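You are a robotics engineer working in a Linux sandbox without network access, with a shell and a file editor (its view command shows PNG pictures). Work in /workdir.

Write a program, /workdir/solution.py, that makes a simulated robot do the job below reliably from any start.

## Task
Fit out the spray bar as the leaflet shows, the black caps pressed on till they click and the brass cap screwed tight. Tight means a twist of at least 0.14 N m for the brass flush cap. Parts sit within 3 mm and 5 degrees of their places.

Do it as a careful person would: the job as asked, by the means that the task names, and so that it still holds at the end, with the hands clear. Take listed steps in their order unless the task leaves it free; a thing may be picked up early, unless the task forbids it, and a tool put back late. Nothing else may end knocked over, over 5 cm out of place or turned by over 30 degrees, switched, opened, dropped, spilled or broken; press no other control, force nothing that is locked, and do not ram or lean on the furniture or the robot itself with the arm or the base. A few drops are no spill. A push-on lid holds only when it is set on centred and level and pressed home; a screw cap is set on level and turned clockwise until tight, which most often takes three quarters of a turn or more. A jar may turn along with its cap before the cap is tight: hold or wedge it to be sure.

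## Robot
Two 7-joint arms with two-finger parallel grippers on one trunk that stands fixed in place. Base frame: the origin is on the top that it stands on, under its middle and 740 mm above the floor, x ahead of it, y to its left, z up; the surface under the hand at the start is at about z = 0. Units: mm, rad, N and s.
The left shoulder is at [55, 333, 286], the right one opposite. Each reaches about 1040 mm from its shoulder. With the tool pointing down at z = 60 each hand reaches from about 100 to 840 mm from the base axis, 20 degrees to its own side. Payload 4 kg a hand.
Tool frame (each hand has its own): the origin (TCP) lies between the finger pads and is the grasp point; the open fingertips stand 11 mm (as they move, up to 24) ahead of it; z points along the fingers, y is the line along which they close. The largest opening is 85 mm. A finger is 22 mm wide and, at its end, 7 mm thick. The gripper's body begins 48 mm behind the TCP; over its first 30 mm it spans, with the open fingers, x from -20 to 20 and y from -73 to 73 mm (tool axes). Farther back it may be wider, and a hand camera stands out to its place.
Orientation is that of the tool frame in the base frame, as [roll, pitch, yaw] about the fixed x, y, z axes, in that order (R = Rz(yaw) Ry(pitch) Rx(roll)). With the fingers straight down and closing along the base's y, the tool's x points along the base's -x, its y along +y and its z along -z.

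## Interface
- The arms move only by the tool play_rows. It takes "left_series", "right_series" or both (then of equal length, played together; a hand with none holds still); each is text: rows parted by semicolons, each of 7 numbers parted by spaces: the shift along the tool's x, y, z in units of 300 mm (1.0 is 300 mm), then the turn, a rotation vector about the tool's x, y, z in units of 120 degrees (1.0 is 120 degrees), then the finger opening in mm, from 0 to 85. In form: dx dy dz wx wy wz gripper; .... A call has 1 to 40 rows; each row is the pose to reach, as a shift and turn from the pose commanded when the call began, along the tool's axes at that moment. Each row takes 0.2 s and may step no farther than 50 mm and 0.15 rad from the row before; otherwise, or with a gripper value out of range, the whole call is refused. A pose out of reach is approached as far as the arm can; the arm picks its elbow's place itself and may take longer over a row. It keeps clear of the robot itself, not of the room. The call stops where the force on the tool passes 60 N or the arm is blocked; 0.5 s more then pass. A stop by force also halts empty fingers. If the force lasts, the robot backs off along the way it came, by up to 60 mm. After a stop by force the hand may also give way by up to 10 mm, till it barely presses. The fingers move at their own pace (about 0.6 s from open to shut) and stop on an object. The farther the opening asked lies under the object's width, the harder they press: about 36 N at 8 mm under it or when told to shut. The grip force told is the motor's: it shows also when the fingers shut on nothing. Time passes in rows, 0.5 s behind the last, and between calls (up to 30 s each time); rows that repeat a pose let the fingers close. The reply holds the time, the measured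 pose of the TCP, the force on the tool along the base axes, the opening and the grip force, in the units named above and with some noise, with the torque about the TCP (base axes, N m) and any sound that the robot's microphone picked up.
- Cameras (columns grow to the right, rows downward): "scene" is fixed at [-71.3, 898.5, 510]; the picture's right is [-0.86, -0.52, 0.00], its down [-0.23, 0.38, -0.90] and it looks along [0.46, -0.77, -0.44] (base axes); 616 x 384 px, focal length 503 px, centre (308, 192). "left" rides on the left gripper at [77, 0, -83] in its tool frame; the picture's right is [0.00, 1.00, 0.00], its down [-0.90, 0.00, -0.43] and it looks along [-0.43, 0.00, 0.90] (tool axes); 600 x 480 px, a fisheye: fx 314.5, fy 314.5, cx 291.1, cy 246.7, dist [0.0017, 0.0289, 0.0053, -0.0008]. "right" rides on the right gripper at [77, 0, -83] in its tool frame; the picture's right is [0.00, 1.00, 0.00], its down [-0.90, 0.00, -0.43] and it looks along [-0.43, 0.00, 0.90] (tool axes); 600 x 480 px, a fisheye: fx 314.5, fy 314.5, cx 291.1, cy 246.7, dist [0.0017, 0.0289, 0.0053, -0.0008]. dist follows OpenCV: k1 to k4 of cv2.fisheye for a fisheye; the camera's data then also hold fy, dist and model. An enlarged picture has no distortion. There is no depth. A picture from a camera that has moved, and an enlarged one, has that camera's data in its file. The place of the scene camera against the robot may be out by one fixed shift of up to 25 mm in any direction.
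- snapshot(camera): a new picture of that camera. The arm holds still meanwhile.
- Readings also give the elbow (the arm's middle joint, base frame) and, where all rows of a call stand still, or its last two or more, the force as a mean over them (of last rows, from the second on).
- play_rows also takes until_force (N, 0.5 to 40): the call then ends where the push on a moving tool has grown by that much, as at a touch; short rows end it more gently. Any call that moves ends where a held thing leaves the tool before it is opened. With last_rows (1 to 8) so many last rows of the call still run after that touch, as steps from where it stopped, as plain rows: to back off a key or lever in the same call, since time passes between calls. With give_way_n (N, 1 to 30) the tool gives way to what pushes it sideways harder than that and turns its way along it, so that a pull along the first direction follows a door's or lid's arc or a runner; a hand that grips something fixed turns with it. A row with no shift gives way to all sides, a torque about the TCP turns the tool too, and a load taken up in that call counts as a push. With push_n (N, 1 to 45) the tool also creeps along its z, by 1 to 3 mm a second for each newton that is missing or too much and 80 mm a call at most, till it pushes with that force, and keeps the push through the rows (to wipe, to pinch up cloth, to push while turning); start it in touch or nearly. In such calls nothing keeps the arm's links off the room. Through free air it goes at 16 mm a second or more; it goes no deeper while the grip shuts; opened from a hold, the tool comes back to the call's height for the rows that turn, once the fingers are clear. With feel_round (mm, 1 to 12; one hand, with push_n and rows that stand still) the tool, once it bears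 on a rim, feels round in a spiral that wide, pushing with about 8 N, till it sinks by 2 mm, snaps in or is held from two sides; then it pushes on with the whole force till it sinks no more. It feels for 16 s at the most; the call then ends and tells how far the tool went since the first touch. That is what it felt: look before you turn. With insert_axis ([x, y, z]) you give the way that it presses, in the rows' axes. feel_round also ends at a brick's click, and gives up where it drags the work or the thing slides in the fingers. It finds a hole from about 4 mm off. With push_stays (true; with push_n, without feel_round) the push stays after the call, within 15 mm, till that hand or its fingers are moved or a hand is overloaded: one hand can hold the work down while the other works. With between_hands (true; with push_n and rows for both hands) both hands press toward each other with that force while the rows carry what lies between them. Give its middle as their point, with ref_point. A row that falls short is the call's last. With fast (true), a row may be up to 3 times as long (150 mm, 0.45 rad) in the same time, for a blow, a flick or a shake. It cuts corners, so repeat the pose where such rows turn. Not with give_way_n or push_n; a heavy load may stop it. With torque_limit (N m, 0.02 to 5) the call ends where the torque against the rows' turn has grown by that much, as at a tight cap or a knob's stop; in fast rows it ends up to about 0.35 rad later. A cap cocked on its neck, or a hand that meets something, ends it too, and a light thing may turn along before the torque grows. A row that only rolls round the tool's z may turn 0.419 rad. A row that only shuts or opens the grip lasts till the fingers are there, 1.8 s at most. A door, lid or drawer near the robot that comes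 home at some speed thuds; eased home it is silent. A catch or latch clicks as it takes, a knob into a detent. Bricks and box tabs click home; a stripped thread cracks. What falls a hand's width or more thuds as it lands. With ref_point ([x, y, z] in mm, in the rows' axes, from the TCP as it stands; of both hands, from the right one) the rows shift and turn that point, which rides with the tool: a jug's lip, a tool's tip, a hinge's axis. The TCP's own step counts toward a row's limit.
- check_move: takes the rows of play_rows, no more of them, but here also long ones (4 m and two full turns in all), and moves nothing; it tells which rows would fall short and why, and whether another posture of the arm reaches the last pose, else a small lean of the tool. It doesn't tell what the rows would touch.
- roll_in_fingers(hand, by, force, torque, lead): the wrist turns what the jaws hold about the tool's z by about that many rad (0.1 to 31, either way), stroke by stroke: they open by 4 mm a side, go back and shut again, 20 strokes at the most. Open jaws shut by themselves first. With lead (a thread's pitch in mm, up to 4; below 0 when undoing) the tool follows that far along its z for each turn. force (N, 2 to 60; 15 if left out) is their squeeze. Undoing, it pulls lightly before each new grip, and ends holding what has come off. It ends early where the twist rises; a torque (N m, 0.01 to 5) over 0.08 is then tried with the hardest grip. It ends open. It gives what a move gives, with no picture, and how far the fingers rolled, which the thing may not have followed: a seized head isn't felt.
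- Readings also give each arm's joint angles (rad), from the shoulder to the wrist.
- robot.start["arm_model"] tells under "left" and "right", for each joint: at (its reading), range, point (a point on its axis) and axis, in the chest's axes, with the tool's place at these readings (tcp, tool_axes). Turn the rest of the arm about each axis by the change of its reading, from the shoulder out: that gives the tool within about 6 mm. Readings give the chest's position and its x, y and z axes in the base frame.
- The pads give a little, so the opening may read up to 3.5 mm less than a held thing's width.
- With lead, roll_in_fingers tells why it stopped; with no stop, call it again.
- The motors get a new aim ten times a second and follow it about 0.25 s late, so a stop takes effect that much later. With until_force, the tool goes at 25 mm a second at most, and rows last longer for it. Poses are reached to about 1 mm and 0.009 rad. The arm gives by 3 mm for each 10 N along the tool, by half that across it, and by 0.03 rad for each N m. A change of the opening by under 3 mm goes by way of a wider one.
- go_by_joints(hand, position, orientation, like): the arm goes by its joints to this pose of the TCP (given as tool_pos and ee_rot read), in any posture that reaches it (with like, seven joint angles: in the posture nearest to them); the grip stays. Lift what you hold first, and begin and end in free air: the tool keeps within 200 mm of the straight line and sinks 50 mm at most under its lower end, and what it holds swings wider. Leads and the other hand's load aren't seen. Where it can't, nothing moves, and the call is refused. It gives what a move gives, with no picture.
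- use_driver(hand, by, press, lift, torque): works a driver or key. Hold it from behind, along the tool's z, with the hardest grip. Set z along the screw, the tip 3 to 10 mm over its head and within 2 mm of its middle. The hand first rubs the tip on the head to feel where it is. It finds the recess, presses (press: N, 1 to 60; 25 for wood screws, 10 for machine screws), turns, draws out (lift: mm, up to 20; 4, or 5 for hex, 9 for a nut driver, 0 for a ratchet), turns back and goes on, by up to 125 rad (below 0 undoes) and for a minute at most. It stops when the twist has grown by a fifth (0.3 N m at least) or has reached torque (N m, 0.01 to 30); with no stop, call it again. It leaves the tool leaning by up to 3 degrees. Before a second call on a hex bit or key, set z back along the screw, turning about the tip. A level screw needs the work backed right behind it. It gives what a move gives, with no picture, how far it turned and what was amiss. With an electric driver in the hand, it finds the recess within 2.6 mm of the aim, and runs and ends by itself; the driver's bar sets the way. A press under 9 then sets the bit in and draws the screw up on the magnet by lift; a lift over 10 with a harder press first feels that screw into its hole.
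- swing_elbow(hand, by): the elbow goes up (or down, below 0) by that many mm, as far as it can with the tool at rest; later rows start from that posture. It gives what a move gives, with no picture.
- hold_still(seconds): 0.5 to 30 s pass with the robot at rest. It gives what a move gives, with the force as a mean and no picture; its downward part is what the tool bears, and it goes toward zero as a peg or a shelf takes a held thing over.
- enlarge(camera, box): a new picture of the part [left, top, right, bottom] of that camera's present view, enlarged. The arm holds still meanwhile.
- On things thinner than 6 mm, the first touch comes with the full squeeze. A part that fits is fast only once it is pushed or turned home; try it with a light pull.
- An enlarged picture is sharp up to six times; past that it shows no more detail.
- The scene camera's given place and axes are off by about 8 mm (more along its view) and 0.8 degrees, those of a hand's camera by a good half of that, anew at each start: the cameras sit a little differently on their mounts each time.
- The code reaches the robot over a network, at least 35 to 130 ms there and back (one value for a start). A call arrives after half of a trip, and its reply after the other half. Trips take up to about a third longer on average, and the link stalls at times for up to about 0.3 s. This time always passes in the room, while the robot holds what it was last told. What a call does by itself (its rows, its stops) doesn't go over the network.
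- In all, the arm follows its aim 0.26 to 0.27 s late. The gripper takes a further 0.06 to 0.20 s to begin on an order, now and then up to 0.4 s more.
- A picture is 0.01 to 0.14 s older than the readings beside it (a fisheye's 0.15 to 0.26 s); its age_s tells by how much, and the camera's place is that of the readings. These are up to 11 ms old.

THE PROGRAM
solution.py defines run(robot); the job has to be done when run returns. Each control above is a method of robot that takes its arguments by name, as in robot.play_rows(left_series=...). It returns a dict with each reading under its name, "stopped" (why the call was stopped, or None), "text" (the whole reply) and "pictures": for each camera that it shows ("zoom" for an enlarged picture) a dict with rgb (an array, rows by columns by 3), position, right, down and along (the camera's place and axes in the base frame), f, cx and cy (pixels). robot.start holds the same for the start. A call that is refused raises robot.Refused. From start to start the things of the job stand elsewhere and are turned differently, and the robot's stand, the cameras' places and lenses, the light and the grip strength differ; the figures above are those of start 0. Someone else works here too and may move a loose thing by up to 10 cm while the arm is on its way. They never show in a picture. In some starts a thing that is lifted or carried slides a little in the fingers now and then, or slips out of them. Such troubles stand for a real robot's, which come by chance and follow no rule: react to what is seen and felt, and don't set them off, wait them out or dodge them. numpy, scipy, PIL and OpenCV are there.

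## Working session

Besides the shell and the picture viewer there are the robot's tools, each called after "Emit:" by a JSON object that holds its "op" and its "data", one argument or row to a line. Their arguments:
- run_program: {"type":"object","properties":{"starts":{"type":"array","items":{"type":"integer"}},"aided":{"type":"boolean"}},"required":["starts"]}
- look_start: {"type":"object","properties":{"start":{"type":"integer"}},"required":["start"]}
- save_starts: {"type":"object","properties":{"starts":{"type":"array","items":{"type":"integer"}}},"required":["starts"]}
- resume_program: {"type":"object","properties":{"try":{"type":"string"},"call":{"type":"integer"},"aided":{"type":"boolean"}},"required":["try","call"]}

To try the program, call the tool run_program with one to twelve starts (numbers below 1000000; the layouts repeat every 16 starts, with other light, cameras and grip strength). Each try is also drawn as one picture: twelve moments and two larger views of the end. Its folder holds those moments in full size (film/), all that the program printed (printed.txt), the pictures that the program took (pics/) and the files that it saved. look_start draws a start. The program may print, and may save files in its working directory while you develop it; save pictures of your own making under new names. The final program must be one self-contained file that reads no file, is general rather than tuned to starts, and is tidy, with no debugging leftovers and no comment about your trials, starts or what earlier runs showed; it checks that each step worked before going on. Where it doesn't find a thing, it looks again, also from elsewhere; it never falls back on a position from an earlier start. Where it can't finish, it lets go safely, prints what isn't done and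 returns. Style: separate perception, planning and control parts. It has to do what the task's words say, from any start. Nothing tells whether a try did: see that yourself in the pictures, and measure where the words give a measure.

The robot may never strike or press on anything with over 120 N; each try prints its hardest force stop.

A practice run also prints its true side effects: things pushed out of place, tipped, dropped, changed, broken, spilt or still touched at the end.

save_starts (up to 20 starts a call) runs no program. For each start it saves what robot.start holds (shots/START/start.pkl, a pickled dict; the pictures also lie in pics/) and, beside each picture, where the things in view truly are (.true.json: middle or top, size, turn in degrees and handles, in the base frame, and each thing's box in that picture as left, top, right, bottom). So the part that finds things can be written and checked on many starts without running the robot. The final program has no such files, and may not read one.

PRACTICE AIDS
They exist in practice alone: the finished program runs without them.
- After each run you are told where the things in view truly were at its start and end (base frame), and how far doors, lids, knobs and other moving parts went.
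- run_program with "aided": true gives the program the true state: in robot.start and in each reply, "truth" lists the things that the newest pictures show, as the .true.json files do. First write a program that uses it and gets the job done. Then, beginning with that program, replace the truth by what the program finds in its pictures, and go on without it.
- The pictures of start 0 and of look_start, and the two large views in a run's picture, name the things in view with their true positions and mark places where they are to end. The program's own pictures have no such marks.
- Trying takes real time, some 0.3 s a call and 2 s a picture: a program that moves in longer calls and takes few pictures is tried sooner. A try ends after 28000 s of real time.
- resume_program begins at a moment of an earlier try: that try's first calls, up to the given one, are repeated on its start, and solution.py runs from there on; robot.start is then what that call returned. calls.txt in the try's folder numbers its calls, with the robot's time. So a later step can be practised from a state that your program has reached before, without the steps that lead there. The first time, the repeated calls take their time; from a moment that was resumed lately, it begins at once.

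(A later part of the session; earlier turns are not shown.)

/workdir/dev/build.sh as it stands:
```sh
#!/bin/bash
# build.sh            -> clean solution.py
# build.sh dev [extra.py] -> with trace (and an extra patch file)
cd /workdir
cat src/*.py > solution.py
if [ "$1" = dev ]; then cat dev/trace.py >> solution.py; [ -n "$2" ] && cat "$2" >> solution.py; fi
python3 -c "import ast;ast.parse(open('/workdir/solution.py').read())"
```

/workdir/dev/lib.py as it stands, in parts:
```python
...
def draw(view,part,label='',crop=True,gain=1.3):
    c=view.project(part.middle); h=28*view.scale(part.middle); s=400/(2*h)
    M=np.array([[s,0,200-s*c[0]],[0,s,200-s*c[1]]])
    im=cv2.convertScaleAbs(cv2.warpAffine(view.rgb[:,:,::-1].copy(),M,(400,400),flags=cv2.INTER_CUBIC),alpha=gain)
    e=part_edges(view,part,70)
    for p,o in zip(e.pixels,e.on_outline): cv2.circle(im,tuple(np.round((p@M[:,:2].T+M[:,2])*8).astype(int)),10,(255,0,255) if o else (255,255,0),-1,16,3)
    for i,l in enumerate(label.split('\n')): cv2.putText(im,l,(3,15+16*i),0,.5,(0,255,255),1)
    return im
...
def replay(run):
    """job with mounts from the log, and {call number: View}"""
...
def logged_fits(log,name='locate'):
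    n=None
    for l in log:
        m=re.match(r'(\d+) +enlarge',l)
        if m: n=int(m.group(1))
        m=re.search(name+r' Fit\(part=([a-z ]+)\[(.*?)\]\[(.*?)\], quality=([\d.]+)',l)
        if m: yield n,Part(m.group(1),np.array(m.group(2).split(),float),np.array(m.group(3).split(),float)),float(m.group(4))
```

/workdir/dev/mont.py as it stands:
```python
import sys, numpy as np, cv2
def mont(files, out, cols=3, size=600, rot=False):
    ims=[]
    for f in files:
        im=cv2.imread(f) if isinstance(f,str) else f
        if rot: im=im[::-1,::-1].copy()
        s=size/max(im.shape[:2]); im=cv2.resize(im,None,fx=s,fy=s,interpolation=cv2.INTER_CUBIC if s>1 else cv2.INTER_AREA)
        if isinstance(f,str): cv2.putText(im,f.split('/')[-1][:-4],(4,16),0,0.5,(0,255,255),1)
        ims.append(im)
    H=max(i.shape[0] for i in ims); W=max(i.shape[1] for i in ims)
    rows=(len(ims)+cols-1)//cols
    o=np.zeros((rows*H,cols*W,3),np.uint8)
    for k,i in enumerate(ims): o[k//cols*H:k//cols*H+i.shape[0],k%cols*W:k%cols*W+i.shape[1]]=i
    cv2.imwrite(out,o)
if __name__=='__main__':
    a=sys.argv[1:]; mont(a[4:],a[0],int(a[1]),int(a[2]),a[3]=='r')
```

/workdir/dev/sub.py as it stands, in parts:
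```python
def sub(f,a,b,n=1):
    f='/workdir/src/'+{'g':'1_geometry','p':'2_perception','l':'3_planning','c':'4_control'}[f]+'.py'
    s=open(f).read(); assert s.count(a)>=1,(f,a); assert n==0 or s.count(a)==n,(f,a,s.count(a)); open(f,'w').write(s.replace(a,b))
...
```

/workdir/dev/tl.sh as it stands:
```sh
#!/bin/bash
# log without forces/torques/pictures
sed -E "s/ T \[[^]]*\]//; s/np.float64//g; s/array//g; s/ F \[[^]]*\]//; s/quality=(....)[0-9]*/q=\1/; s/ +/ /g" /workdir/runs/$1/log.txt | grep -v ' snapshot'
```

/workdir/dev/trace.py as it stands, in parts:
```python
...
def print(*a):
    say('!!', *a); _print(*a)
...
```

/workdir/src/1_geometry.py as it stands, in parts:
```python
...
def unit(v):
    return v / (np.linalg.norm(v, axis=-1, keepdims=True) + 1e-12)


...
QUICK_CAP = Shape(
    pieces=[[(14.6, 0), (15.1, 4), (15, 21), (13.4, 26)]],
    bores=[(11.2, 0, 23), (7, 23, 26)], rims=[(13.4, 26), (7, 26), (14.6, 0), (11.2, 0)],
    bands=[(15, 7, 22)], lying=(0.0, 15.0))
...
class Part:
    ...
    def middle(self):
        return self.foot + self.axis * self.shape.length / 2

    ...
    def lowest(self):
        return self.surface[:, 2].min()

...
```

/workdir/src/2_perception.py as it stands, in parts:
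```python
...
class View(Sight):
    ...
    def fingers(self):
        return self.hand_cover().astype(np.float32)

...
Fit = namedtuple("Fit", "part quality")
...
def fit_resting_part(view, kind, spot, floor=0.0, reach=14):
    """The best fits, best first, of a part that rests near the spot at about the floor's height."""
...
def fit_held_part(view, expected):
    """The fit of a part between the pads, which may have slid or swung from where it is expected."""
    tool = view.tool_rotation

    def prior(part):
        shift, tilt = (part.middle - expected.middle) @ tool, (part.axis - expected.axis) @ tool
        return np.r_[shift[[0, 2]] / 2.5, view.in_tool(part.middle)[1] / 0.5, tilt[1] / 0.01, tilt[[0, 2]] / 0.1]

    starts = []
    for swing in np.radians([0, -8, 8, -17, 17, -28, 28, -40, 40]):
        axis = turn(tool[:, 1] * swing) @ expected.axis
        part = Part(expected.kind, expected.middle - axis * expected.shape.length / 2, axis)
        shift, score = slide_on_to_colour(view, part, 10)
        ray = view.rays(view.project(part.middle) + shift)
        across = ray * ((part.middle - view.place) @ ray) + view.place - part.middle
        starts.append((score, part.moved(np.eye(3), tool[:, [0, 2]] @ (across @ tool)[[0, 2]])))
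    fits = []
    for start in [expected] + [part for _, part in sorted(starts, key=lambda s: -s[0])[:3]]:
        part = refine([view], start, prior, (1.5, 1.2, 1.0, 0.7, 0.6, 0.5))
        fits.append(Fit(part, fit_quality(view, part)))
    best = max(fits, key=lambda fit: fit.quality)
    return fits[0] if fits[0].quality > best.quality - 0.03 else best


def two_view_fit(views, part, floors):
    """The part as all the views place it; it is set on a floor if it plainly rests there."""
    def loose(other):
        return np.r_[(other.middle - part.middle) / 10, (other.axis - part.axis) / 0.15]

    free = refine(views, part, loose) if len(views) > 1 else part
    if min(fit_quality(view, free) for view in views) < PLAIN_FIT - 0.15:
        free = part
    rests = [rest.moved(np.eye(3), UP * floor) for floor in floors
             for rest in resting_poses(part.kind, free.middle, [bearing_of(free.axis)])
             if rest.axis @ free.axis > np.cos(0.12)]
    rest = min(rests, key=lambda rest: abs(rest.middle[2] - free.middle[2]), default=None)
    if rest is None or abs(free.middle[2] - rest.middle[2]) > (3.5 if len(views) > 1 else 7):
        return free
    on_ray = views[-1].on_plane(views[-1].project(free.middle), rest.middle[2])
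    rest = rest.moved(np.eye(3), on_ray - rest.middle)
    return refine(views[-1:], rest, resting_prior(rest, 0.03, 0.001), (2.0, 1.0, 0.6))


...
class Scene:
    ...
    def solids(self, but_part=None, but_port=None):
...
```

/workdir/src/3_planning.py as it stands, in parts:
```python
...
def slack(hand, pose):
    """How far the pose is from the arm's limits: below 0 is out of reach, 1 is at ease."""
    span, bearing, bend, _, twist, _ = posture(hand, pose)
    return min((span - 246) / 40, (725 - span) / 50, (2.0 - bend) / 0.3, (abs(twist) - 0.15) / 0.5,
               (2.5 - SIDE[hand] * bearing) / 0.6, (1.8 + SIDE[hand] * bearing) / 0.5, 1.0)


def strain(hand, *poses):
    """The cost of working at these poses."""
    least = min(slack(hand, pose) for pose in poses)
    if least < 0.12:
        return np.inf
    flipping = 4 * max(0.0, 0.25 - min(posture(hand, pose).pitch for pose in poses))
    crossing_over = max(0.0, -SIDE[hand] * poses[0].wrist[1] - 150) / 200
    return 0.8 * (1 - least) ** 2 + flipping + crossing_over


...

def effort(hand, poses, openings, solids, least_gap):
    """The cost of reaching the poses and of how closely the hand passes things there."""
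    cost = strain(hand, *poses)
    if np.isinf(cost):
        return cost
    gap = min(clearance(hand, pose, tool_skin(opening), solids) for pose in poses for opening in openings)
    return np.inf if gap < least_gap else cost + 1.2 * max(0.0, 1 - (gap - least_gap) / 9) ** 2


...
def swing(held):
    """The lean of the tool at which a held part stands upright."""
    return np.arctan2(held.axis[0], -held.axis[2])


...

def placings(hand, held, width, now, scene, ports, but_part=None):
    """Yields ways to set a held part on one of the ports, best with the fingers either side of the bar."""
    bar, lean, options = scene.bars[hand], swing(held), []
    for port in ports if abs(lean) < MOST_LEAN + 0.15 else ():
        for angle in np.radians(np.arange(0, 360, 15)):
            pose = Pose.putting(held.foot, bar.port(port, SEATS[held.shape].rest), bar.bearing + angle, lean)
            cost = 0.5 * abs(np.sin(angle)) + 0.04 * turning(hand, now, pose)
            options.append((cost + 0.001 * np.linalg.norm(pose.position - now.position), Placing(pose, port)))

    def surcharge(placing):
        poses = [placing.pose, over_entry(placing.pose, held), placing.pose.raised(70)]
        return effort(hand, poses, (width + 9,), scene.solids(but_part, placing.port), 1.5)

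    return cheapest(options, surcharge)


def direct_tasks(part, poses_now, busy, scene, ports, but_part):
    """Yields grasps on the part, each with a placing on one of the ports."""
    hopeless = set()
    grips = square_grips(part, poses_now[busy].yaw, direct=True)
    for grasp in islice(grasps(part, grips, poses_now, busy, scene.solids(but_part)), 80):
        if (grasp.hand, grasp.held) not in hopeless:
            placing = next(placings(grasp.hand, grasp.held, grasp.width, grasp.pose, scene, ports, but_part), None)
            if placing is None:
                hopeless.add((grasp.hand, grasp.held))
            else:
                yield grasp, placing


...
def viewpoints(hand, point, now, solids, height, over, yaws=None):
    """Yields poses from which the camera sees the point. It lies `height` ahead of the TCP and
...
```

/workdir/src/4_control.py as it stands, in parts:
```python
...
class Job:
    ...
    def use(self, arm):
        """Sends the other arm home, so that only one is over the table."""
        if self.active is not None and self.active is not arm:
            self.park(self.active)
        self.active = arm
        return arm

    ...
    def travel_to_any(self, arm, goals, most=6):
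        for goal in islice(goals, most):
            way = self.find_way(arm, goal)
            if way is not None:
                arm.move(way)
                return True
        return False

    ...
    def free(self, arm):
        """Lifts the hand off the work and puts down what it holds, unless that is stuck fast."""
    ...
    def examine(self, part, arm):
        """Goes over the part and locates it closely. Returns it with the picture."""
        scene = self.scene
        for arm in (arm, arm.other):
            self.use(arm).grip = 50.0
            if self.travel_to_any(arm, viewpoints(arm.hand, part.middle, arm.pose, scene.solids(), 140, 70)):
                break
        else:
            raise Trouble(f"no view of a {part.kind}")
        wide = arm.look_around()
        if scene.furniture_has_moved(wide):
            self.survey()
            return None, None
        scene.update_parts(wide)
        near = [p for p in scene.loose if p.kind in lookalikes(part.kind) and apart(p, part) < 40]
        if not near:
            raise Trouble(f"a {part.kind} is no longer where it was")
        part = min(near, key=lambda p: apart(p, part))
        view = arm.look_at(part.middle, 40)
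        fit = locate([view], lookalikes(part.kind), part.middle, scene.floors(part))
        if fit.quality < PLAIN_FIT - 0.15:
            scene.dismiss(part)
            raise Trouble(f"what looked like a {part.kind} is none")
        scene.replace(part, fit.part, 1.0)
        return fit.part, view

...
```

```bash
cd /workdir && cat src/1_geometry.py
```

```text
"""Fits out the spray bar: strainers, nozzle tips, black quick caps and the brass flush cap.

The file has four parts: the geometry of the things, perception, planning and control.
Lengths are in mm and angles in rad, in the base frame unless a name says otherwise.
"""
import heapq
from collections import namedtuple
from functools import cached_property, lru_cache, partial
from itertools import islice

import cv2
import numpy as np
from scipy.ndimage import binary_fill_holes
from scipy.optimize import least_squares
from scipy.spatial import ConvexHull
from scipy.spatial.transform import Rotation

# ======================================================================================
# Geometry: the parts, the bar, the things around it and the hand
# ======================================================================================

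UP = np.array([0.0, 0.0, 1.0])
SIDE = {"left": 1.0, "right": -1.0}


def unit(v):
    return v / (np.linalg.norm(v, axis=-1, keepdims=True) + 1e-12)


def wrap(angle):
    return (angle + np.pi) % (2 * np.pi) - np.pi


def turn(vector):
    return Rotation.from_rotvec(vector).as_matrix()


def about_z(angle):
    c, s = np.cos(angle), np.sin(angle)
    return np.array([[c, -s, 0], [s, c, 0], [0, 0, 1]])


def level(angle):
    """The horizontal unit vector with this bearing."""
    return np.array([np.cos(angle), np.sin(angle), 0.0])


def bearing_of(vector):
    return np.arctan2(vector[1], vector[0])


def frame_along(axis):
    """A rotation whose z column is the axis."""
    x = unit(np.cross([0, 1, 0] if abs(axis[1]) < 0.9 else [1, 0, 0], axis))
    return np.column_stack([x, np.cross(axis, x), axis])


def lathe(profile, count=36):
    """Points on the circles (radius, height) about the z axis."""
    a = np.arange(count) * 2 * np.pi / count
    return np.vstack([np.c_[r * np.cos(a), r * np.sin(a), np.full(count, h)] for r, h in profile])


def corners(xs, ys, zs):
    return np.array([[x, y, z] for x in xs for y in ys for z in zs], float)


class Solid:
    """A convex body, grown by a margin. Its distance is never more than the true one."""

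    def __init__(self, vertices, margin=0.0):
        self.vertices = np.asarray(vertices, float)
        self.planes = np.unique(ConvexHull(self.vertices).equations.round(6), axis=0) - [0, 0, 0, margin]
        self.low, self.high = self.vertices.min(0) - margin, self.vertices.max(0) + margin

    def distance(self, points):
        return (points @ self.planes[:, :3].T + self.planes[:, 3]).max(1)


class Shape:
    """A turned part, with heights counted from the end that points down when it is fitted.

    pieces: convex profiles of (radius, height); the first `plain` ones lack the part's colour.
    bores: (radius, from, to). rims: circles that show as edges. bands: (radius, from, to) where
    the fingers should hold it; by spare_bands it can be turned over but not fitted.
    lying: the slope of its axis and the height of its middle when it lies on its side.
    """

    def __init__(self, pieces, bores, rims, bands, lying, plain=0, spare_bands=()):
        self.pieces = [lathe(p) for p in pieces]
        self.coloured = self.pieces[plain:]
        self.profile = np.array([point for p in pieces for point in p], float)
        self.radius, self.length = self.profile.max(0)
        self.bores, self.rims, self.lying = bores, rims, lying
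        self.bands, self.spare_bands = bands, list(spare_bands)

    def contains(self, points):
        r, h = np.hypot(points[..., 0], points[..., 1]), points[..., 2]
        inside = r < np.interp(h, self.profile[:, 1], self.profile[:, 0], left=0, right=0) - 0.2
        for radius, low, high in self.bores:
            inside &= ~((r < radius + 0.2) & (h >= low) & (h <= high))
        return inside


STRAINER = Shape(
    pieces=[[(5.0, 0), (6.1, 1.8), (6.1, 19.3)], [(9.6, 19.3), (9.75, 28.4), (9.4, 28.9)]], plain=1,
    bores=[(5.0, 10, 29), (6.0, 28.2, 29)], rims=[(9.6, 19.3), (9.6, 28.8), (6, 28.9), (5, 27.9), (5, 0)],
    bands=[(9.75, 20, 29)], spare_bands=[(6.1, 2, 17)], lying=(0.19, 8.9))
TIP = Shape(
    pieces=[[(3.7, 0), (4.7, 1.2), (4.7, 6.2)], [(9.6, 6.2), (9.75, 9.3)], [(6.35, 9.3), (6.35, 22), (5, 25.5)]],
    bores=[(1.75, 20, 26)], rims=[(9.6, 6.2), (9.75, 9.3), (5, 25.5), (1.75, 25.5), (3.7, 0)],
    bands=[(6.35, 11, 22), (9.75, 6.2, 9.3)], lying=(-0.26, 8.6))
QUICK_CAP = Shape(
    pieces=[[(14.6, 0), (15.1, 4), (15, 21), (13.4, 26)]],
    bores=[(11.2, 0, 23), (7, 23, 26)], rims=[(13.4, 26), (7, 26), (14.6, 0), (11.2, 0)],
    bands=[(15, 7, 22)], lying=(0.0, 15.0))
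FLUSH_CAP = Shape(
    pieces=[[(13.1, 0), (13.4, 2), (13.4, 19.3), (12.1, 21)]],
    bores=[(8, 0, 17), (9, 0, 1)], rims=[(12.1, 21), (13.1, 0), (9, 0), (8, 1)],
    bands=[(13.4, 5, 19.3)], lying=(0.0, 13.4))

SHAPES = {"strainer": STRAINER, "red tip": TIP, "blue tip": TIP, "yellow tip": TIP,
          "black cap": QUICK_CAP, "brass cap": FLUSH_CAP}

# The leaflet's steps: which part goes on which port, counted from the inlet.
STEPS = [
    {port: "strainer" for port in range(5)},
    dict(enumerate(["red tip", "blue tip", "yellow tip", "blue tip", "red tip"])),
    {port: "black cap" for port in range(5)},
    {5: "brass cap"},
]
FLUSH_PORT = 5
TIGHT_TWIST = 0.14

# Heights of a part's foot over the table: where it clears what it goes on to, where the close fit
# begins, where it can no longer fall off, when it has been set on, and when pressed or screwed home.
Seat = namedtuple("Seat", "clear entry caught rest home")
SEATS = {STRAINER: Seat(63.4, 63.4, 49.0, 44.3, 44.3), TIP: Seat(73.3, 73.3, 70.2, 67.0, 67.0),
         QUICK_CAP: Seat(92.6, 76.4, 57.8, 55.3, 54.0), FLUSH_CAP: Seat(66.0, 66.0, 61.5, 59.0, 54.0)}


class Part:
    """One part, given by the middle of its foot and the axis from there to its top."""

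    def __init__(self, kind, foot, axis=UP):
        self.kind, self.shape = kind, SHAPES[kind]
        self.foot, self.axis = np.array(foot, float), unit(np.array(axis, float))

    @property
    def middle(self):
        return self.foot + self.axis * self.shape.length / 2

    def place(self, local):
        return local @ frame_along(self.axis).T + self.foot

    def moved(self, rotation, shift):
        return Part(self.kind, rotation @ self.foot + shift, rotation @ self.axis)

    @cached_property
    def surface(self):
        return self.place(np.vstack(self.shape.pieces))

    def lowest(self):
        return self.surface[:, 2].min()

    @cached_property
    def solid(self):
        r = self.shape.radius
        return Solid(self.place(lathe([(r, 0), (r, self.shape.length)], 12)), 0.5)


def resting_poses(kind, spot, bearings):
    """The ways in which a part can rest on the table with its middle over the spot."""
    shape = SHAPES[kind]
    slope, height = shape.lying
    ways = [(UP, shape.length / 2), (-UP, shape.length / 2)]
    ways += [(level(a) * np.cos(slope) + UP * np.sin(slope), height) for a in bearings]
    return [Part(kind, np.r_[spot[:2], z] - axis * shape.length / 2, axis) for axis, z in ways]


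class Bar:
    """The spray bar, given by its middle and the bearing from its inlet to its flush port."""

    PITCH, PORT_TOP = 46.0, 63.4
    PORT_RIMS = [(10.5, -0.5), (10.0, 0), (7.5, 0), (6.5, -1)]

    def __init__(self, x, y, bearing):
        self.origin, self.bearing = np.array([x, y, 0.0]), bearing

    def place(self, local):
        return local @ about_z(self.bearing).T + self.origin

    def port(self, index, z=PORT_TOP):
        return self.place(np.array([(index - 2.5) * self.PITCH, 0, z]))

    def seated(self, kind, index):
        return Part(kind, self.port(index, SEATS[SHAPES[kind]].home))

    @cached_property
    def body(self):
        return Solid(self.place(corners((-138, 138), (-17, 17), (0, 48))))

    @cached_property
    def tube(self):
        return Solid(self.place(corners((-138, 138), (-17, 17), (16, 48))))

    @cached_property
    def inlet(self):
        return Solid(self.place(corners((-166, -138), (-11, 11), (20, 44))))

    @cached_property
    def feet(self):
        return [Solid(self.place(corners((x - 16, x + 16), (-41, 41), (0, 6)))) for x in (-80, 80)]

    @cached_property
    def ports(self):
        return [Solid(lathe([(14, 48), (14, 53), (10.5, 64)], 12) + self.port(k, 0)) for k in range(6)]


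RACK_LENGTH, RACK_WIDTH, RACK_HEIGHTS = 248.0, 40.0, (14.0, 24.0)
LEAFLET_WIDTH, LEAFLET_DEPTH = 420.0, 195.0


def rack_solid(x, y, bearing):
    box = corners((-RACK_LENGTH / 2, RACK_LENGTH / 2), (-RACK_WIDTH / 2, RACK_WIDTH / 2), (0, max(RACK_HEIGHTS)))
    return Solid(box @ about_z(bearing).T + [x, y, 0], 2.0)


def leaflet_solid(x, y, bearing):
    """The leaflet on its stand, from the middle of its front edge; it leans away along its own y."""
    section = [(-2, 0), (125, 268), (150, 268), (LEAFLET_DEPTH, 0)]
    wedge = np.array([[s * LEAFLET_WIDTH / 2, d, z] for s in (-1, 1) for d, z in section])
    return Solid(wedge @ about_z(bearing).T + [x, y, 0], 6.0)


def wall_solid(x, y, bearing):
    """The wall behind the table, from a point of the table's far edge."""
    return Solid(corners((-1500, 1500), (5, 400), (0, 1200)) @ about_z(bearing).T + [x, y, 0])


SHOULDERS = {hand: np.array([60.0, 330.0 * side, 286.0]) for hand, side in SIDE.items()}
MAST = [Solid(lathe([(48, 0), (48, 80)], 12)), Solid(corners((-105, 74), (-36, 36), (68, 108))),
        Solid(np.vstack([lathe([(26, 100)], 12), lathe([(38, 700)], 12) - [135, 0, 0]]))]
ROBOT_SOLIDS = MAST + [Solid(lathe([(radius, low), (radius, high)], 12) + shoulder * [1, 1, 0])
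                       for shoulder in SHOULDERS.values() for radius, low, high in ((48, 0, 200), (62, 200, 350))]

# The hand camera's place and axes (right, down, along) in the tool frame, as drawn.
CAMERA_PLACE = np.array([77.0, 0.0, -82.7])
CAMERA_AXES = np.array([[0, 1, 0], [-0.9028, 0, -0.43], [-0.43, 0, 0.9028]]).T
PAD_HALF_WIDTH, PAD_LENGTH = 11.0, 37.0


def fingertip(opening):
    """How far the fingertips stand ahead of the TCP; they swing on links of 57 mm."""
    return np.sqrt(57.0 ** 2 - (opening / 2 - 5.3) ** 2) - 32.7


def finger_blocks(opening):
    """Pads, finger backs and links of both fingers as sets of eight corners in the tool frame."""
    y, z = opening / 2, fingertip(opening)
    one = [corners((-11, 11), (y, y + 7.5), (z - PAD_LENGTH - 3, z)),
           np.vstack([corners((-8, 8), (y + 7, y + 14), (z - 6,)), corners((-8, 8), (y + 7, y + 17.5), (z - 14,))]),
           corners((-9, 9), (y + 7, y + 18), (z - 40, z - 14)),
           np.vstack([corners((-19, 19), (y - 1, y + 26), (z - 38,)), corners((-19, 19), (y - 4, y + 42), (z - 56,))]),
           np.vstack([corners((-20, 20), (y - 4, y + 42), (z - 56,)), corners((-20, 20), (5, 72), (-70,))])]
    return one + [block * [1, -1, 1] for block in one]


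PALM = corners((-20, 20), (-70, 70), (-100, -48))
HAND_BLOCKS = [PALM, corners((-38, 38), (-42, 42), (-150, -75)), corners((40, 100), (-22, 22), (-135, -72)),
               corners((-62, 78), (-44, 44), (-230, -120)), corners((-46, 46), (-46, 46), (-355, -230))]
```

```bash
cd /workdir && cat > dev/t18.py <<'E'
from lib import *
ims=[]
for run,calls in (('016_start7',(327,434,330,461,468)),('016_start10',(358,363))):
    job,V,log=replay(run)
    fits={n:(p,q) for n,p,q in logged_fits(log)}
    for n in calls:
        p,q=fits[n]; v=V[n]
        ims.append(draw(v,p,f'{run} {n} q{q:.2f}',gain=1.8))
        print(run,n,p.middle,p.axis,q)
        for f in fit_resting_part(v,'black cap',p.middle): print('    ',f.part.middle,f.part.axis,round(f.quality,2))
while len(ims)%4: ims.append(ims[0]*0)
cv2.imwrite('/workdir/view/t18.png',np.vstack([np.hstack(ims[i:i+4]) for i in range(0,len(ims),4)]))
E
cd dev && python3 t18.py
```

```text
016_start7 327 [ 280.92 -102.56   15.  ] [ 0.72 -0.7  -0.  ] 0.4973698854446411
     [ 280.87 -102.62   13.51] [ 0.72 -0.7  -0.  ] 0.5
     [ 281.64 -103.12   11.01] [ 0. -0.  1.] 0.49
     [ 281.73 -103.61   13.94] [-0.35 -0.94 -0.  ] 0.48
     [ 281.38 -103.18   12.2 ] [ 0. -1. -0.] 0.48
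     [ 281.72 -103.61   14.2 ] [ 0.36  0.93 -0.  ] 0.47
     [ 282.   -103.06   14.84] [-0.03  1.   -0.  ] 0.44
     [ 281.92 -103.53   11.98] [-0. -0. -1.] 0.44
     [ 281.28 -102.66   12.94] [ 0.38 -0.92 -0.01] 0.44
016_start7 434 [194.12 -78.53  15.  ] [ 0.38 -0.93  0.  ] 0.4613731801509857
     [194.08 -78.51  14.79] [-0.37  0.93 -0.  ] 0.49
     [194.24 -78.75  10.78] [-0. -0.  1.] 0.47
     [194.13 -78.55  14.65] [ 0.38 -0.92  0.  ] 0.46
     [194.37 -78.73  14.02] [0.29 0.96 0.  ] 0.44
     [194.47 -79.03  11.37] [-0.  0. -1.] 0.43
     [194.24 -79.3   14.39] [-0.39 -0.92  0.  ] 0.42
     [193.97 -78.73  13.73] [ 0.04 -1.   -0.  ] 0.42
     [194.8  -78.7   15.04] [0.01 1.   0.  ] 0.38
016_start7 330 [265.6 -99.6  13. ] [0. 0. 1.] 0.0
     [244.55 -99.7   13.  ] [-0.  0.  1.] 0.0
     [244.55 -99.7   13.  ] [ 0.  0. -1.] 0.0
     [244.49 -99.67  15.  ] [0.71 0.71 0.  ] 0.0
     [244.49 -99.67  15.  ] [ 0.71 -0.71  0.  ] 0.0
     [244.49 -99.67  15.  ] [ 0.76 -0.65  0.  ] 0.0
     [244.49 -99.67  15.  ] [-0.71 -0.71  0.  ] 0.0
     [244.49 -99.67  15.  ] [ 0.92 -0.38  0.  ] 0.0
     [244.49 -99.67  15.  ] [-0.9  -0.43  0.  ] 0.0
016_start7 461 [396.  284.8  13. ] [-0. -0.  1.] 0.0
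     [405.29 291.48  13.54] [-0.  0.  1.] 0.0
     [406.36 293.3   12.63] [ 0. -0. -1.] 0.0
     [404.64 287.26  13.63] [-0.14 -0.99  0.  ] 0.0
     [405.16 288.21  13.39] [0.08 1.   0.  ] 0.0
     [407.26 290.59  15.17] [0.95 0.33 0.01] 0.0
     [407.06 290.79  14.51] [-0.95 -0.3   0.  ] 0.0
     [404.35 287.88  15.54] [-1.    0.03  0.  ] 0.0
     [404.43 287.77  15.62] [ 1.   -0.02 -0.  ] 0.0
016_start7 468 [180.  -88.8  13. ] [-0.  0.  1.] 0.5340808033943176
     [180.6  -89.02   9.08] [-0.  0.  1.] 0.53
     [180.29 -89.13  13.58] [ 0.7   0.71 -0.  ] 0.49
     [180.5  -88.91  13.74] [-0.47 -0.88 -0.  ] 0.48
     [180.63 -88.6   13.88] [ 0.01 -1.   -0.  ] 0.47
     [180.55 -89.19  14.5 ] [ 0.47  0.89 -0.  ] 0.45
     [181.18 -88.31  15.23] [ 0.39 -0.92 -0.  ] 0.44
     [180.63 -88.64  14.17] [0. 1. 0.] 0.44
     [181.22 -88.88  11.99] [-0.  0. -1.] 0.4
016_start10 358 [342.91 233.37  15.  ] [ 0.33  0.94 -0.  ] 0.46798792481422424
     [342.54 233.5   13.03] [-0. -1. -0.] 0.47
     [342.87 233.32  14.27] [ 0.34  0.94 -0.  ] 0.46
     [342.64 234.27  12.37] [ 0.71 -0.71 -0.  ] 0.46
     [342.79 233.21  14.81] [-0.43 -0.9  -0.  ] 0.46
     [342.9  233.56  11.45] [-0.  0.  1.] 0.46
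     [343.23 233.94  12.64] [-0. -0. -1.] 0.46
     [342.67 234.09  13.02] [-0.43  0.9  -0.  ] 0.41
     [342.96 233.79  14.61] [ 0.31 -0.95  0.  ] 0.41
016_start10 363 [342.71 234.67   3.83] [-0.1  -0.01  0.99] 0.743571937084198
     [341.6  233.58  10.79] [0. 0. 1.] 0.74
     [341.57 233.78  13.59] [ 0.93 -0.36 -0.01] 0.52
     [341.73 233.88  14.36] [-0.91  0.42 -0.  ] 0.48
     [342.86 234.99  12.44] [ 0.71 -0.7  -0.  ] 0.44
     [342.81 234.91  12.99] [-0.75  0.66 -0.  ] 0.42
     [342.52 233.51  12.54] [ 0.08  1.   -0.  ] 0.41
     [342.84 234.1   12.23] [-0.38  0.93 -0.  ] 0.4
     [342.41 233.07  10.48] [-0.  0. -1.] 0.4
```

View /workdir/view/t18.png

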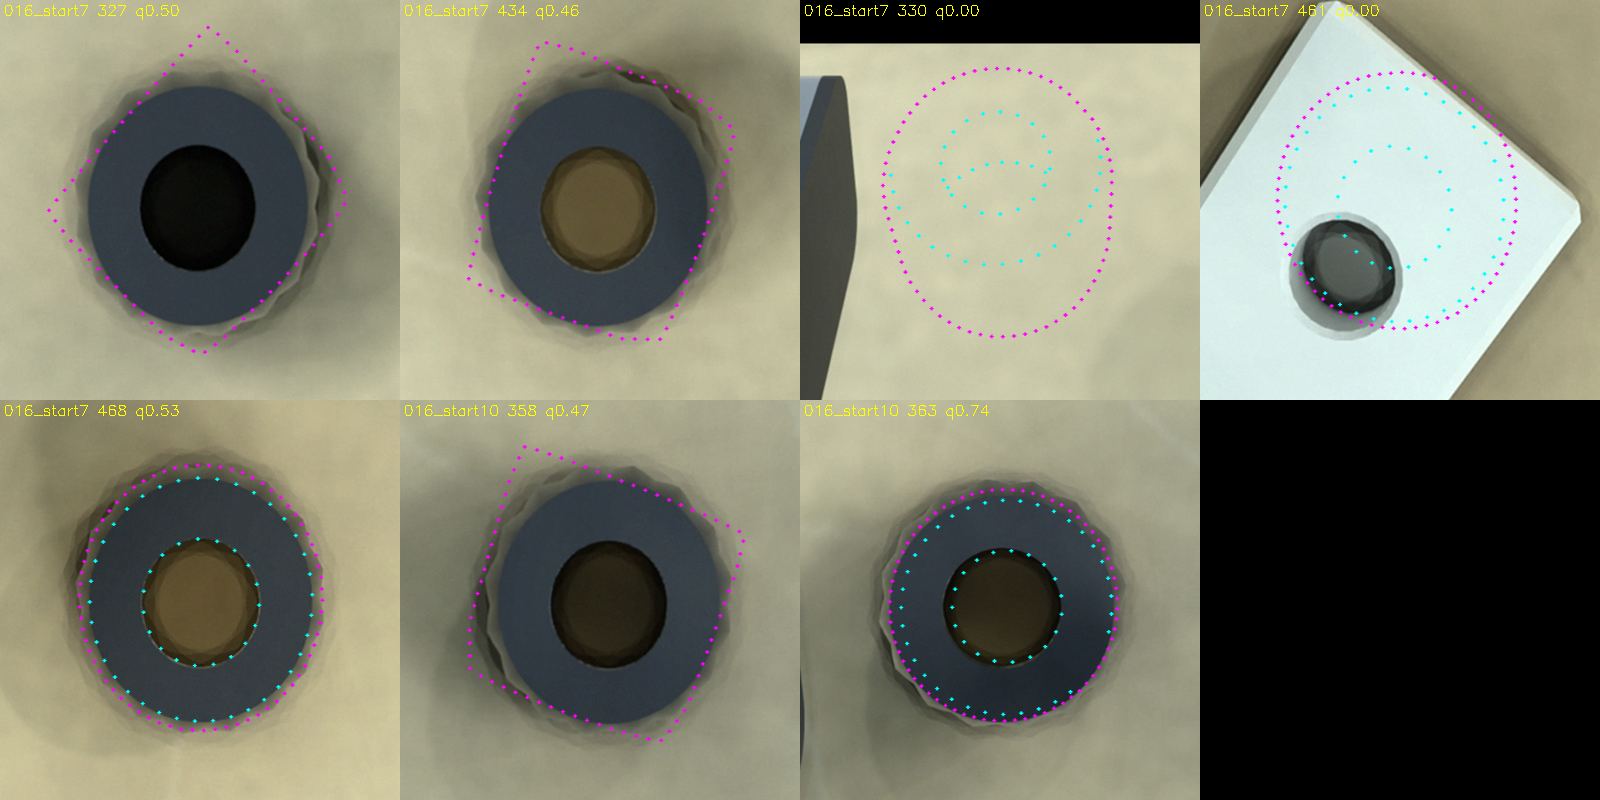

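```bash
cd /workdir && dev/tl.sh 016_start11 | sed -n '332,420p' | cut -c1-300; grep -i -A30 "true\|truly" runs/016_start11/printed.txt | head -40
```

```text
 locate Fit(part=blue tip[ 214.8 -447.5 0. ][ 0. -0. 1.], q=0.0) 0.2s
!! Trying again: the blue tip is not under the hand
282 t=372.2 play r 1 [ 241.3 -446.2 71.9] [150. -10. 0.3] w 33.3 0.1 q [ 0.2 0.6 1. 2.4 -0.7 0.7 0.9] 
283 t=373.6 play r 4 [ 241.3 -445.5 150.5] [150. -9.9 0.3] w 33.3 0.1 q [ 0.5 0.4 1.3 2.3 -0.4 0.9 0.6] 
284 t=375.0 play r 4 [ 241.5 -446.9 230.5] [150.1 -9.9 0.3] w 33.3 0.0 q [ 1. 0.2 1.8 2.2 -0.1 1.2 0.4] 
285 t=376.2 swin r 1 {'by': 200} [ 241.4 -446.9 230.6] [150. -10. 0.3] w 33.3 0.0 q [ 1.1 0.1 1.8 2.2 -0.1 1.2 0.2] {'right hand out of reach, approached as far as the arm can': 'row 1'}
287 t=378.1 play r 6 [ 371.9 -444. 380.7] [161.9 0.1 -0.1] w 33.3 0.1 q [ 1. 0.1 1.6 1.6 -0.1 1.5 0.2] 
288 t=383.7 go_b r 1 [ 369.8 -443.5 379.9] [-90. -0.1 -0.2] w 33.3 0.0 q [-0.3 0. 0.1 1.6 -0. 1.5 1.9] 
290 t=384.8 play r 2 [ 370.3 -443. 379.8] [-90.1 0.3 0.2] w 33.3 0.1 q [-0.3 0. 0.1 1.6 -0. 1.5 1.9] 
> examine (blue tip[ 166.1 -467.3 0. ][0. 0. 1.], 'right')
293 t=388.1 play r 9 [ 145.3 -534.9 153.9] [-110.2 -0.2 0. ] w 50.0 0.0 q [-0.7 0. 0.5 2.4 -0. 0.7 2.4] 
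295 enlarge {'camera': 'right', 'box': [221, 57, 331, 167]}
 locate Fit(part=blue tip[ 175. -464.9 11.9][-0.92 -0.3 -0.26], q=0.99) 0.2s
< plan ('right', Grasp(hand='right', pose=[ 173.7 -465.3 28.4][-162. -30. 0.], held=blue tip[ 9.5 0. 13.7][-0.71 0. 0.71], width=19.5, opening=33.5), Placing(pose=[ 485.5 -470.5 28.4][240. -30. 0.], port=None)) 5.9s
297 t=397.9 play r 9 [ 170.3 -465.1 65.5] [-161.4 -30. -0.1] w 34.0 0.0 q [ 0.3 0.7 0.8 2.4 -0.2 0.6 1. ] 
298 enlarge {'camera': 'right', 'box': [215, 151, 349, 285]}
 locate Fit(part=blue tip[ 175.8 -464.4 11.9][-0.92 -0.3 -0.26], q=0.87) 0.2s
299 t=400.6 play r 8 {'until_force': 5} [ 176.9 -464.1 27.6] [-161.8 -29.9 -0.2] w 34.0 0.0 q [ 0.2 0.8 0.7 2.4 -0.3 0.5 1. ] 
300 t=401.8 play r 1 [ 176.9 -464.1 27.6] [-161.8 -29.9 -0.2] w 19.2 21.5 q [ 0.2 0.8 0.7 2.4 -0.3 0.5 1. ] 
301 enlarge {'camera': 'right', 'box': [213, 231, 344, 361]}
 fit_held_part q 0.91 shift [-0.94 -0.3 1.36] tilt [0.01 0. 0.01] 0.1s
 gauge_held_part excess 2.2 0.1s
302 t=403.0 play r 2 [ 175.9 -463.7 72.8] [-161.9 -29.9 0.1] w 19.2 21.9 q [ 0.3 0.7 0.9 2.4 -0.2 0.6 1. ] 
303 enlarge {'camera': 'right', 'box': [212, 230, 344, 361]}
 fit_held_part q 0.91 shift [-1.37 -0.26 1.46] tilt [0.01 0. 0.01] 0.1s
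> put_down 
305 t=411.3 play r 8 [ 486.1 -440.5 76.8] [-119.8 -29.9 0.2] w 19.2 21.4 q [ 0.4 0.9 0.7 1.7 -0. 1. 1.2] 
306 t=414.6 play r 13 {'until_force': 4} [ 487.2 -439.3 27.3] [-120.1 -29.9 -0.5] w 19.2 21.7 q [ 0.4 1. 0.6 1.7 -0.1 0.9 1.1] 
 LETGO right blue tip 5 foot-port [ 222.4 -354.3 11.4] yaw -120 lean -30
307 t=416.1 play r 1 [ 487.3 -439.3 27.5] [-120.1 -29.9 -0.5] w 31.4 0.0 q [ 0.4 1. 0.6 1.7 -0.1 0.9 1.1] 
308 t=417.3 play r 3 [ 487. -437.9 88.5] [-120.1 -29.8 -0.4] w 31.4 0.1 q [ 0.5 0.9 0.7 1.6 -0. 1. 1.2] 
> examine (blue tip[ 486.9 -439.1 11.4][-0.49 -0.83 -0.26], 'right')
310 t=419.3 play r 6 [ 446.4 -509.9 148.9] [-119.9 -0.4 0.2] w 50.5 0.2 q [-0.1 0.5 0.5 1.8 -0.3 0.9 1.8] 
312 enlarge {'camera': 'right', 'box': [226, 57, 338, 170]}
 locate Fit(part=blue tip[ 486.3 -440.9 11.9][-0.5 -0.83 -0.26], q=0.99) 0.2s
< plan ('right', Grasp(hand='right', pose=[ 475.2 -459.2 26.1][-121. 50. 0.], held=blue tip[ 2.8 0. 25.6][-0.82 0. -0.58], width=19.5, opening=33.5), Placing(pose=[245.4 99.2 84.1][360. -55. 0.], port=1)) 0.1s
314 t=423.2 play r 8 [ 476.2 -459.1 60.7] [-121.4 50.3 0. ] w 33.3 0.0 q [-0.8 0.9 0. 1.9 -1. 1. 2.7] 
315 enlarge {'camera': 'right', 'box': [221, 267, 340, 386]}
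 locate Fit(part=blue tip[ 486.2 -441. 7.1][-0.5 -0.83 -0.26], q=0.89) 0.2s
!! Trying again: no way to take a blue tip
316 t=426.8 play r 1 [ 476.1 -459.2 60.5] [-121.5 50.2 -0.1] w 39.0 0.1 q [-0.8 0.9 0. 1.9 -1. 1. 2.7] 
317 t=428.2 play r 4 [ 474.9 -459.3 152. ] [-121.5 50.1 -0. ] w 39.0 0.0 q [-0.8 0.7 0. 1.9 -0.9 1.2 2.5] 
318 t=429.8 play r 4 [ 474.8 -458.3 230.2] [-121.5 50.2 -0. ] w 39.0 0.0 q [-0.8 0.5 0. 1.8 -0.9 1.3 2.4] 
> examine (blue tip[ 486.2 -441. 7.1][-0.5 -0.83 -0.26], 'right')
321 t=432.8 play r 8 [ 446.5 -512.8 144.4] [-121.1 0.2 -0.1] w 50.3 0.0 q [-0.2 0.5 0.3 1.8 -0.2 0.9 1.7] 
323 enlarge {'camera': 'right', 'box': [223, 57, 334, 167]}
 locate Fit(part=blue tip[ 486.4 -440.9 11.9][-0.5 -0.83 -0.26], q=0.97) 0.2s
< plan ('right', Grasp(hand='right', pose=[ 475.3 -459.2 26.1][-121. 50. 0.], held=blue tip[ 2.8 0. 25.6][-0.82 0. -0.58], width=19.5, opening=33.5), Placing(pose=[245.4 99.2 84.1][360. -55. 0.], port=1)) 0.1s
325 t=436.7 play r 8 [ 474.8 -460.2 62.1] [-121.1 49.6 0.4] w 33.2 0.1 q [-1. 0.9 -0.2 1.9 -0.9 0.9 2.6] 
326 enlarge {'camera': 'right', 'box': [222, 264, 341, 383]}
 locate Fit(part=blue tip[ 485.9 -440.8 11.9][-0.5 -0.83 -0.26], q=0.90) 0.2s
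327 t=439.3 play r 8 {'until_force': 5} [ 476.2 -457.9 26.6] [-121.6 50.2 -0.3] w 33.2 0.1 q [-1. 1. -0.2 1.9 -0.9 0.9 2.7] 
328 t=440.4 play r 1 [ 476.1 -457.8 26.6] [-121.6 50.2 -0.3] w 19.5 22.1 q [-1. 1. -0.2 1.9 -0.9 0.9 2.7] 
329 enlarge {'camera': 'right', 'box': [213, 250, 344, 382]}
 fit_held_part q 0.80 shift [-0.93 0.07 0.82] tilt [-0.01 0. 0.01] 0.1s
 gauge_held_part excess 1.4 0.1s
330 t=441.6 play r 2 [ 474.8 -458.5 72.2] [-121.6 50.1 -0.3] w 19.5 22.0 q [-1. 0.9 -0.2 1.9 -0.9 0.9 2.6] 
332 t=447.9 play r 27 [245.6 98. 101.8] [ -0.2 -54.7 0.2] w 19.5 22.4 q [1.8 0.8 0.1 1.9 1.1 1. 0.5] 
333 enlarge {'camera': 'right', 'box': [212, 250, 344, 382]}
 fit_held_part q 0.94 shift [-1. -0.15 1.13] tilt [ 0.01 -0. -0.01] 0.1s
> seat (blue tip[ 2. -0. 24.3][-0.82 -0. -0.58], Placing(pose=[246. 99.2 82.7][360. -55. 0.], port=1), ([264.72, 99.18, 63.4 ]), ([-0.85, 0.35, -0.48]))
334 t=449.4 play r 3 {'until_force': 5} [247. 99.8 90.8] [ -0.2 -54.7 0. ] w 19.5 22.1 q [1.8 0.9 0.1 1.9 1.1 1. 0.5] 
335 t=450.2 play r 1 {'until_force': 5} [246.9 98.7 91.8] [ -0.2 -54.7 0.2] w 19.5 21.6 q [1.8 0.9 0.1 1.9 1.1 1. 0.5] 
336 t=451.9 play r 5 {'until_force': 9} [246.7 98.9 87.5] [ -0.2 -54.7 0.1] w 19.5 21.4 q [1.8 0.9 0.1 1.9 1.1 1. 0.5] {'stopped': 'row 5 : the force on the tool ch'}
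 LETGO right blue tip 1 foot-port [-0.2 0. 71.4] yaw 0 lean -55
337 t=452.9 play r 1 [248. 98.9 87.5] [ -0.2 -54.7 0.1] w 28.5 0.1 q [1.8 0.9 0.1 1.9 1.1 1. 0.5] 
338 t=453.9 play r 2 [247.6 99. 138.5] [ 0.1 -54.6 -0. ] w 28.5 0.0 q [1.8 0.7 0.1 1.9 1.1 1.1 0.6] 
339 enlarge {'camera': 'right', 'box': [207, 119, 349, 261]}
 fit_on_port Fit(part=blue tip[264.7 99.2 66.1][0. 0. 1.], q=0.84) 0.1s
341 t=456.6 play r 9 [275.7 -18.8 154.3] [ 0.2 -0.2 0. ] w 28.5 0.0 q [ 0.5 0.4 -0.6 1.9 0.3 0.9 1.9] 
342 enlarge {'camera': 'right', 'box': [159, 98, 405, 344]}
 fit_on_port Fit(part=blue tip[264.7 7. 65.4][ 0.01 -0.03 1. ], q=0.78) 0.1s
 fit_on_port Fit(part=red tip[264.5 -39. 67.2][-0.01 -0.03 1. ], q=0.74) 0.0s
344 t=458.4 play r 4 [274.2 98.4 155.4] [ 0.2 -0.2 -0.1] w 28.5 0.1 q [ 0.8 0.6 -0.6 1.6 0.4 1. 1.7] 
345 enlarge {'camera': 'right', 'box': [158, 101, 402, 345]}
 fit_on_port Fit(part=red tip[264.9 145. 67.5][ 0.01 -0.02 1. ], q=0.82) 0.1s
 fit_on_port Fit(part=blue tip[264.7 99.1 67.1][-0. -0.01 1. ], q=0.93) 0.1s
 fit_on_port Fit(part=yellow tip[264.6 53.1 67.7][-0.01 -0.02 1. ], q=0.87) 0.1s
STATE 2 after call 345
> examine (black cap[368.6 -11.7 0. ][0. 0. 1.], 'right')
347 t=460.7 play r 6 [441.9 -11.5 153.8] [ 0.1 0.1 -0. ] w 50.3 0.0 q [ 0.3 0.7 -0.6 1.5 0.4 1. 2.1] 
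349 enlarge {'camera': 'right', 'box': [230, 48, 340, 158]}
 locate Fit(part=black cap[360.7 -21.2 15. ][ 0.43 0.9 -0. ], q=0.55) 0.2s
< plan ('right', Grasp(hand='right', pose=[371.7 1.7 28.9][244. -30. 0.], held=black cap[-15.1 0. 24.7][ 0.87 0. -0.5 ], width=30, opening=44), Placing(pose=[274.4 -48.6 80.7][315. 60. 0.], port=4)) 0.3s
351 t=466.6 play r 18 [370.2 0.9 63.5] [-115.5 -30.2 -0.1] w 44.1 0.0 q [0.9 1. 0.1 1.2 0.1 1.4 0.2] 
352 enlarge {'camera': 'right', 'box': [215, 168, 351, 304]}
 locate Fit(part=black cap[364.8 -8.1 0. ][-0. 0. 1.], q=0.91) 0.2s
< plan ('right', Grasp(hand='right', pose=[364.8 -8.1 30. ][-115. 0. 0.], held=black cap[ 0. 0. 30.][ 0. 0. -1.], width=30, opening=44), Placing(pose=[264.6 7.2 85.3][270. 0. 0.], port=3)) 0.1s
354 t=468.9 play r 6 [365.7 -8.8 65.4] [-115.4 0.2 0.2] w 44.1 0.0 q [ 0.8 0.6 -0. 1.8 0. 0.7 0.3] 
```

```bash
cd /workdir && for r in runs/016_* runs/014_start12 runs/012_start1; do grep -A6 "> examine (black" $r/log.txt | grep locate | sed -E 's/.*\]\[(.*)\], quality=(....).*/\2 [\1]/' | tr '\n' ';' | tr -s ' '; echo; done; for r in runs/016_*; do grep "fit_on_port Fit(part=black" $r/log.txt | sed -E 's/.*quality=(....).*/\1/' | tr '\n' ' '; echo; done; cat dev/sub.py
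```

```text
0.81 [-0. -0. 1.];0.61 [ 0. -0. 1.];0.68 [-0. 0. 1.];0.46 [ 0.33 0.94 -0. ];0.64 [0. 0. 1.];0.69 [-0. 0. 1.];0.68 [-0. 0. 1.];
0.55 [ 0.43 0.9 -0. ];0.52 [-0. -0. 1.];0.61 [-0. -0. 1.];0.51 [-0.42 -0.91 -0. ];0.67 [ 0. -0. 1.];
0.53 [-0. 0. 1.];0.64 [ 0. -0. 1.];0.51 [0. 0. 1.];0.70 [0. 0. 1.];0.50 [-0. 0. 1.];
0.87 [-0. -0. 1.];0.49 [ 0.72 -0.7 -0. ];0.65 [0. 0. 1.];0.51 [-0. 0. 1.];0.64 [-0. 0. 1.];0.46 [ 0.38 -0.93 0. ];0.0) [-0. -0. 1.];0.53 [-0. 0. 1.];
0.52 [-0. -0. 1.];0.49 [-1. -0. 0.];0.63 [-0. 0. 1.];0.60 [ 0. -0. 1.];0.47 [-0. -0. -1.];0.0) [-0. 0. 1.];0.31 [1. 0.02 0. ];0.68 [ 0. -0. 1.];0.58 [ 0. -0. 1.];
0.54 [-0. 0. 1.];0.69 [ 0. -0. 1.];0.61 [-0. -0. 1.];0.53 [-0. 0. 1.];0.50 [0. 0. 1.];
0.71 0.63 0.68 0.69 0.77 0.78 0.73 0.74 0.74 0.72 
0.72 0.67 0.69 0.73 0.65 0.66 0.69 0.64 0.70 0.74 
0.65 0.67 0.72 0.70 0.70 0.67 0.55 0.74 0.68 0.64 
0.71 0.72 0.70 0.68 0.76 0.78 0.68 0.75 0.69 0.74 
def sub(f,a,b,n=1):
    f='/workdir/src/'+{'g':'1_geometry','p':'2_perception','l':'3_planning','c':'4_control'}[f]+'.py'
    s=open(f).read(); assert s.count(a)>=1,(f,a); assert n==0 or s.count(a)==n,(f,a,s.count(a)); open(f,'w').write(s.replace(a,b))
def between(f,a,z,b):
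    """replace from the start of a up to (not including) z"""
    f='/workdir/src/'+{'g':'1_geometry','p':'2_perception','l':'3_planning','c':'4_control'}[f]+'.py'
    s=open(f).read(); assert s.count(a)==1,(a,s.count(a)); i=s.index(a); j=s.index(z,i) if z else len(s); open(f,'w').write(s[:i]+b+s[j:])
```

```bash
cd /workdir/dev && python3 - <<'E'
from sub import *
sub('c','''        scene = self.scene
        for arm in (arm, arm.other):
            self.use(arm).grip = 50.0
            if self.travel_to_any(arm, viewpoints(arm.hand, part.middle, arm.pose, scene.solids(), 140, 70)):''',
'''        scene = self.scene
        # From straight above, a black cap's glossy sides mirror the table.
        over = -10 if part.shape is QUICK_CAP else 70
        for arm in (arm, arm.other):
            self.use(arm).grip = 50.0
            if self.travel_to_any(arm, viewpoints(arm.hand, part.middle, arm.pose, scene.solids(), 140, over)):''')
sub('p','''    if rest is None or abs(free.middle[2] - rest.middle[2]) > (3.5 if len(views) > 1 else 7):
        return free
''','''    first, last = (unit(free.middle - view.place) for view in (views[0], views[-1]))
    doubt = 3.5 if first @ last < np.cos(0.2) else 9.0
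    if rest is None or (abs(free.middle[2] - rest.middle[2]) > doubt and free.lowest() > 0):
        return free
''')
sub('p','''    best = max(fits, key=lambda fit: fit.quality)
    return Fit(two_view_fit''','''    best = max(fits, key=lambda fit: fit.quality + 0.06 * (fit.part.axis[2] > 0.9))
    return Fit(two_view_fit''')
sub('l','''def strain(hand, *poses):
    """The cost of working at these poses."""
    least = min(slack(hand, pose) for pose in poses)
    if least < 0.12:
        return np.inf
''','''def strain(hand, *poses, least_slack=0.12):
    """The cost of working at these poses."""
    least = min(slack(hand, pose) for pose in poses)
    if least < least_slack:
        return np.inf
''')
sub('l','''def effort(hand, poses, openings, solids, least_gap):
    """The cost of reaching the poses and of how closely the hand passes things there."""
    cost = strain(hand, *poses)''','''def effort(hand, poses, openings, solids, least_gap, least_slack=0.12):
    """The cost of reaching the poses and of how closely the hand passes things there."""
    cost = strain(hand, *poses, least_slack=least_slack)''')
sub('l','''def placings(hand, held, width, now, scene, ports, but_part=None):
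    """Yields ways to set a held part on one of the ports, best with the fingers either side of the bar."""
    bar, lean, options = scene.bars[hand], swing(held), []
''','''def placings(hand, held, width, now, scene, ports, but_part=None, ahead=False):
    """Yields ways to set a held part on one of the ports, best with the fingers either side of the bar.
    Planning ahead, it leaves room for the part to sit a little differently in the fingers."""
    bar, lean, options = scene.bars[hand], swing(held), []
    least_gap, least_slack = (2.0, 0.18) if ahead else (0.8, 0.05)
''')
sub('l','scene.solids(but_part, placing.port), 1.5)','scene.solids(but_part, placing.port), least_gap, least_slack)')
sub('l','''            placing = next(placings(grasp.hand, grasp.held, grasp.width, grasp.pose, scene, ports, but_part), None)
''','''            onward = placings(grasp.hand, grasp.held, grasp.width, grasp.pose, scene, ports, but_part, ahead=True)
            placing = next(onward, None)
''')
E
grep -n "abs(lean) < MOST_LEAN" ../src/3_planning.py; cd .. && dev/build.sh dev && cat dev/t17.py | head -60
```

```text
400:    for port in ports if abs(lean) < MOST_LEAN + 0.15 else ():
from lib import *
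Part.__repr__ = lambda p: '%s%s%s' % (p.kind, p.foot.round(1), p.axis.round(2))
Pose.__repr__ = lambda p: '%s%s' % (p.position.round(1), np.degrees(p.angles).round(0))
def scene_of(run,k):
    st=pickle.load(open(f'/workdir/runs/{run}/state_{k}.pkl','rb')); sc=Scene()
    for h in SIDE: sc.bars[h]=sc.bar=Bar(*st['bars'][h])
    sc.leaflet, sc.table, sc.wall, sc.racks = st['leaflet'], Solid(st['table']), [Solid(w) for w in st['wall']], st['racks']
    sc.loose = {Part(k, f, a): e for k, f, a, e in st['loose']}
    sc.fitted = [[sc.bar.seated(k, i) for k in s] for i, s in enumerate(st['fitted'])]
    return sc
def test(sc,p,ports=(0,),depth=0):
    for q in list(sc.loose):
        if apart(p,q)<22: del sc.loose[q]
    hand=hand_for(p.middle,'right'); t=time.time()
    g,pl=next(tasks(p,{h:home(h,sc.wall) for h in SIDE},hand,sc,ports),(None,None))
    if g is None: print(' '*depth*4,p,'NONE','%.1fs'%(time.time()-t)); return
    w=next(ways(g.hand,g.pose.raised(50),pl.pose.raised(40),tool_skin(g.width,g.held),sc.solids()),None)
    print(' '*depth*4,p,'|',*g[:3],round(g.width,1),'fl %.1f'%free_length(g.held,g.width),'|',*pl,w and len(w),'%.1fs'%(time.time()-t))
    if pl.port is None and depth<2: test(sc,pl.pose.to_room(g.held),ports,depth+1)
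if __name__=='__main__':
    test(scene_of('014_start7',0),Part('strainer',[381.5,347.9,6.2],[-.71,.67,.19]),(0,1,2))
    sc=scene_of('014_start6',1)
    test(sc,Part('red tip',[414.9,-40.6,11.9],[.48,.84,-.26]),(0,4))
    for a in range(6):
      for ports in ((0,),(4,)): test(sc,resting_poses('red tip',np.array([493,-119.]),[a*1.05])[2],ports)
```

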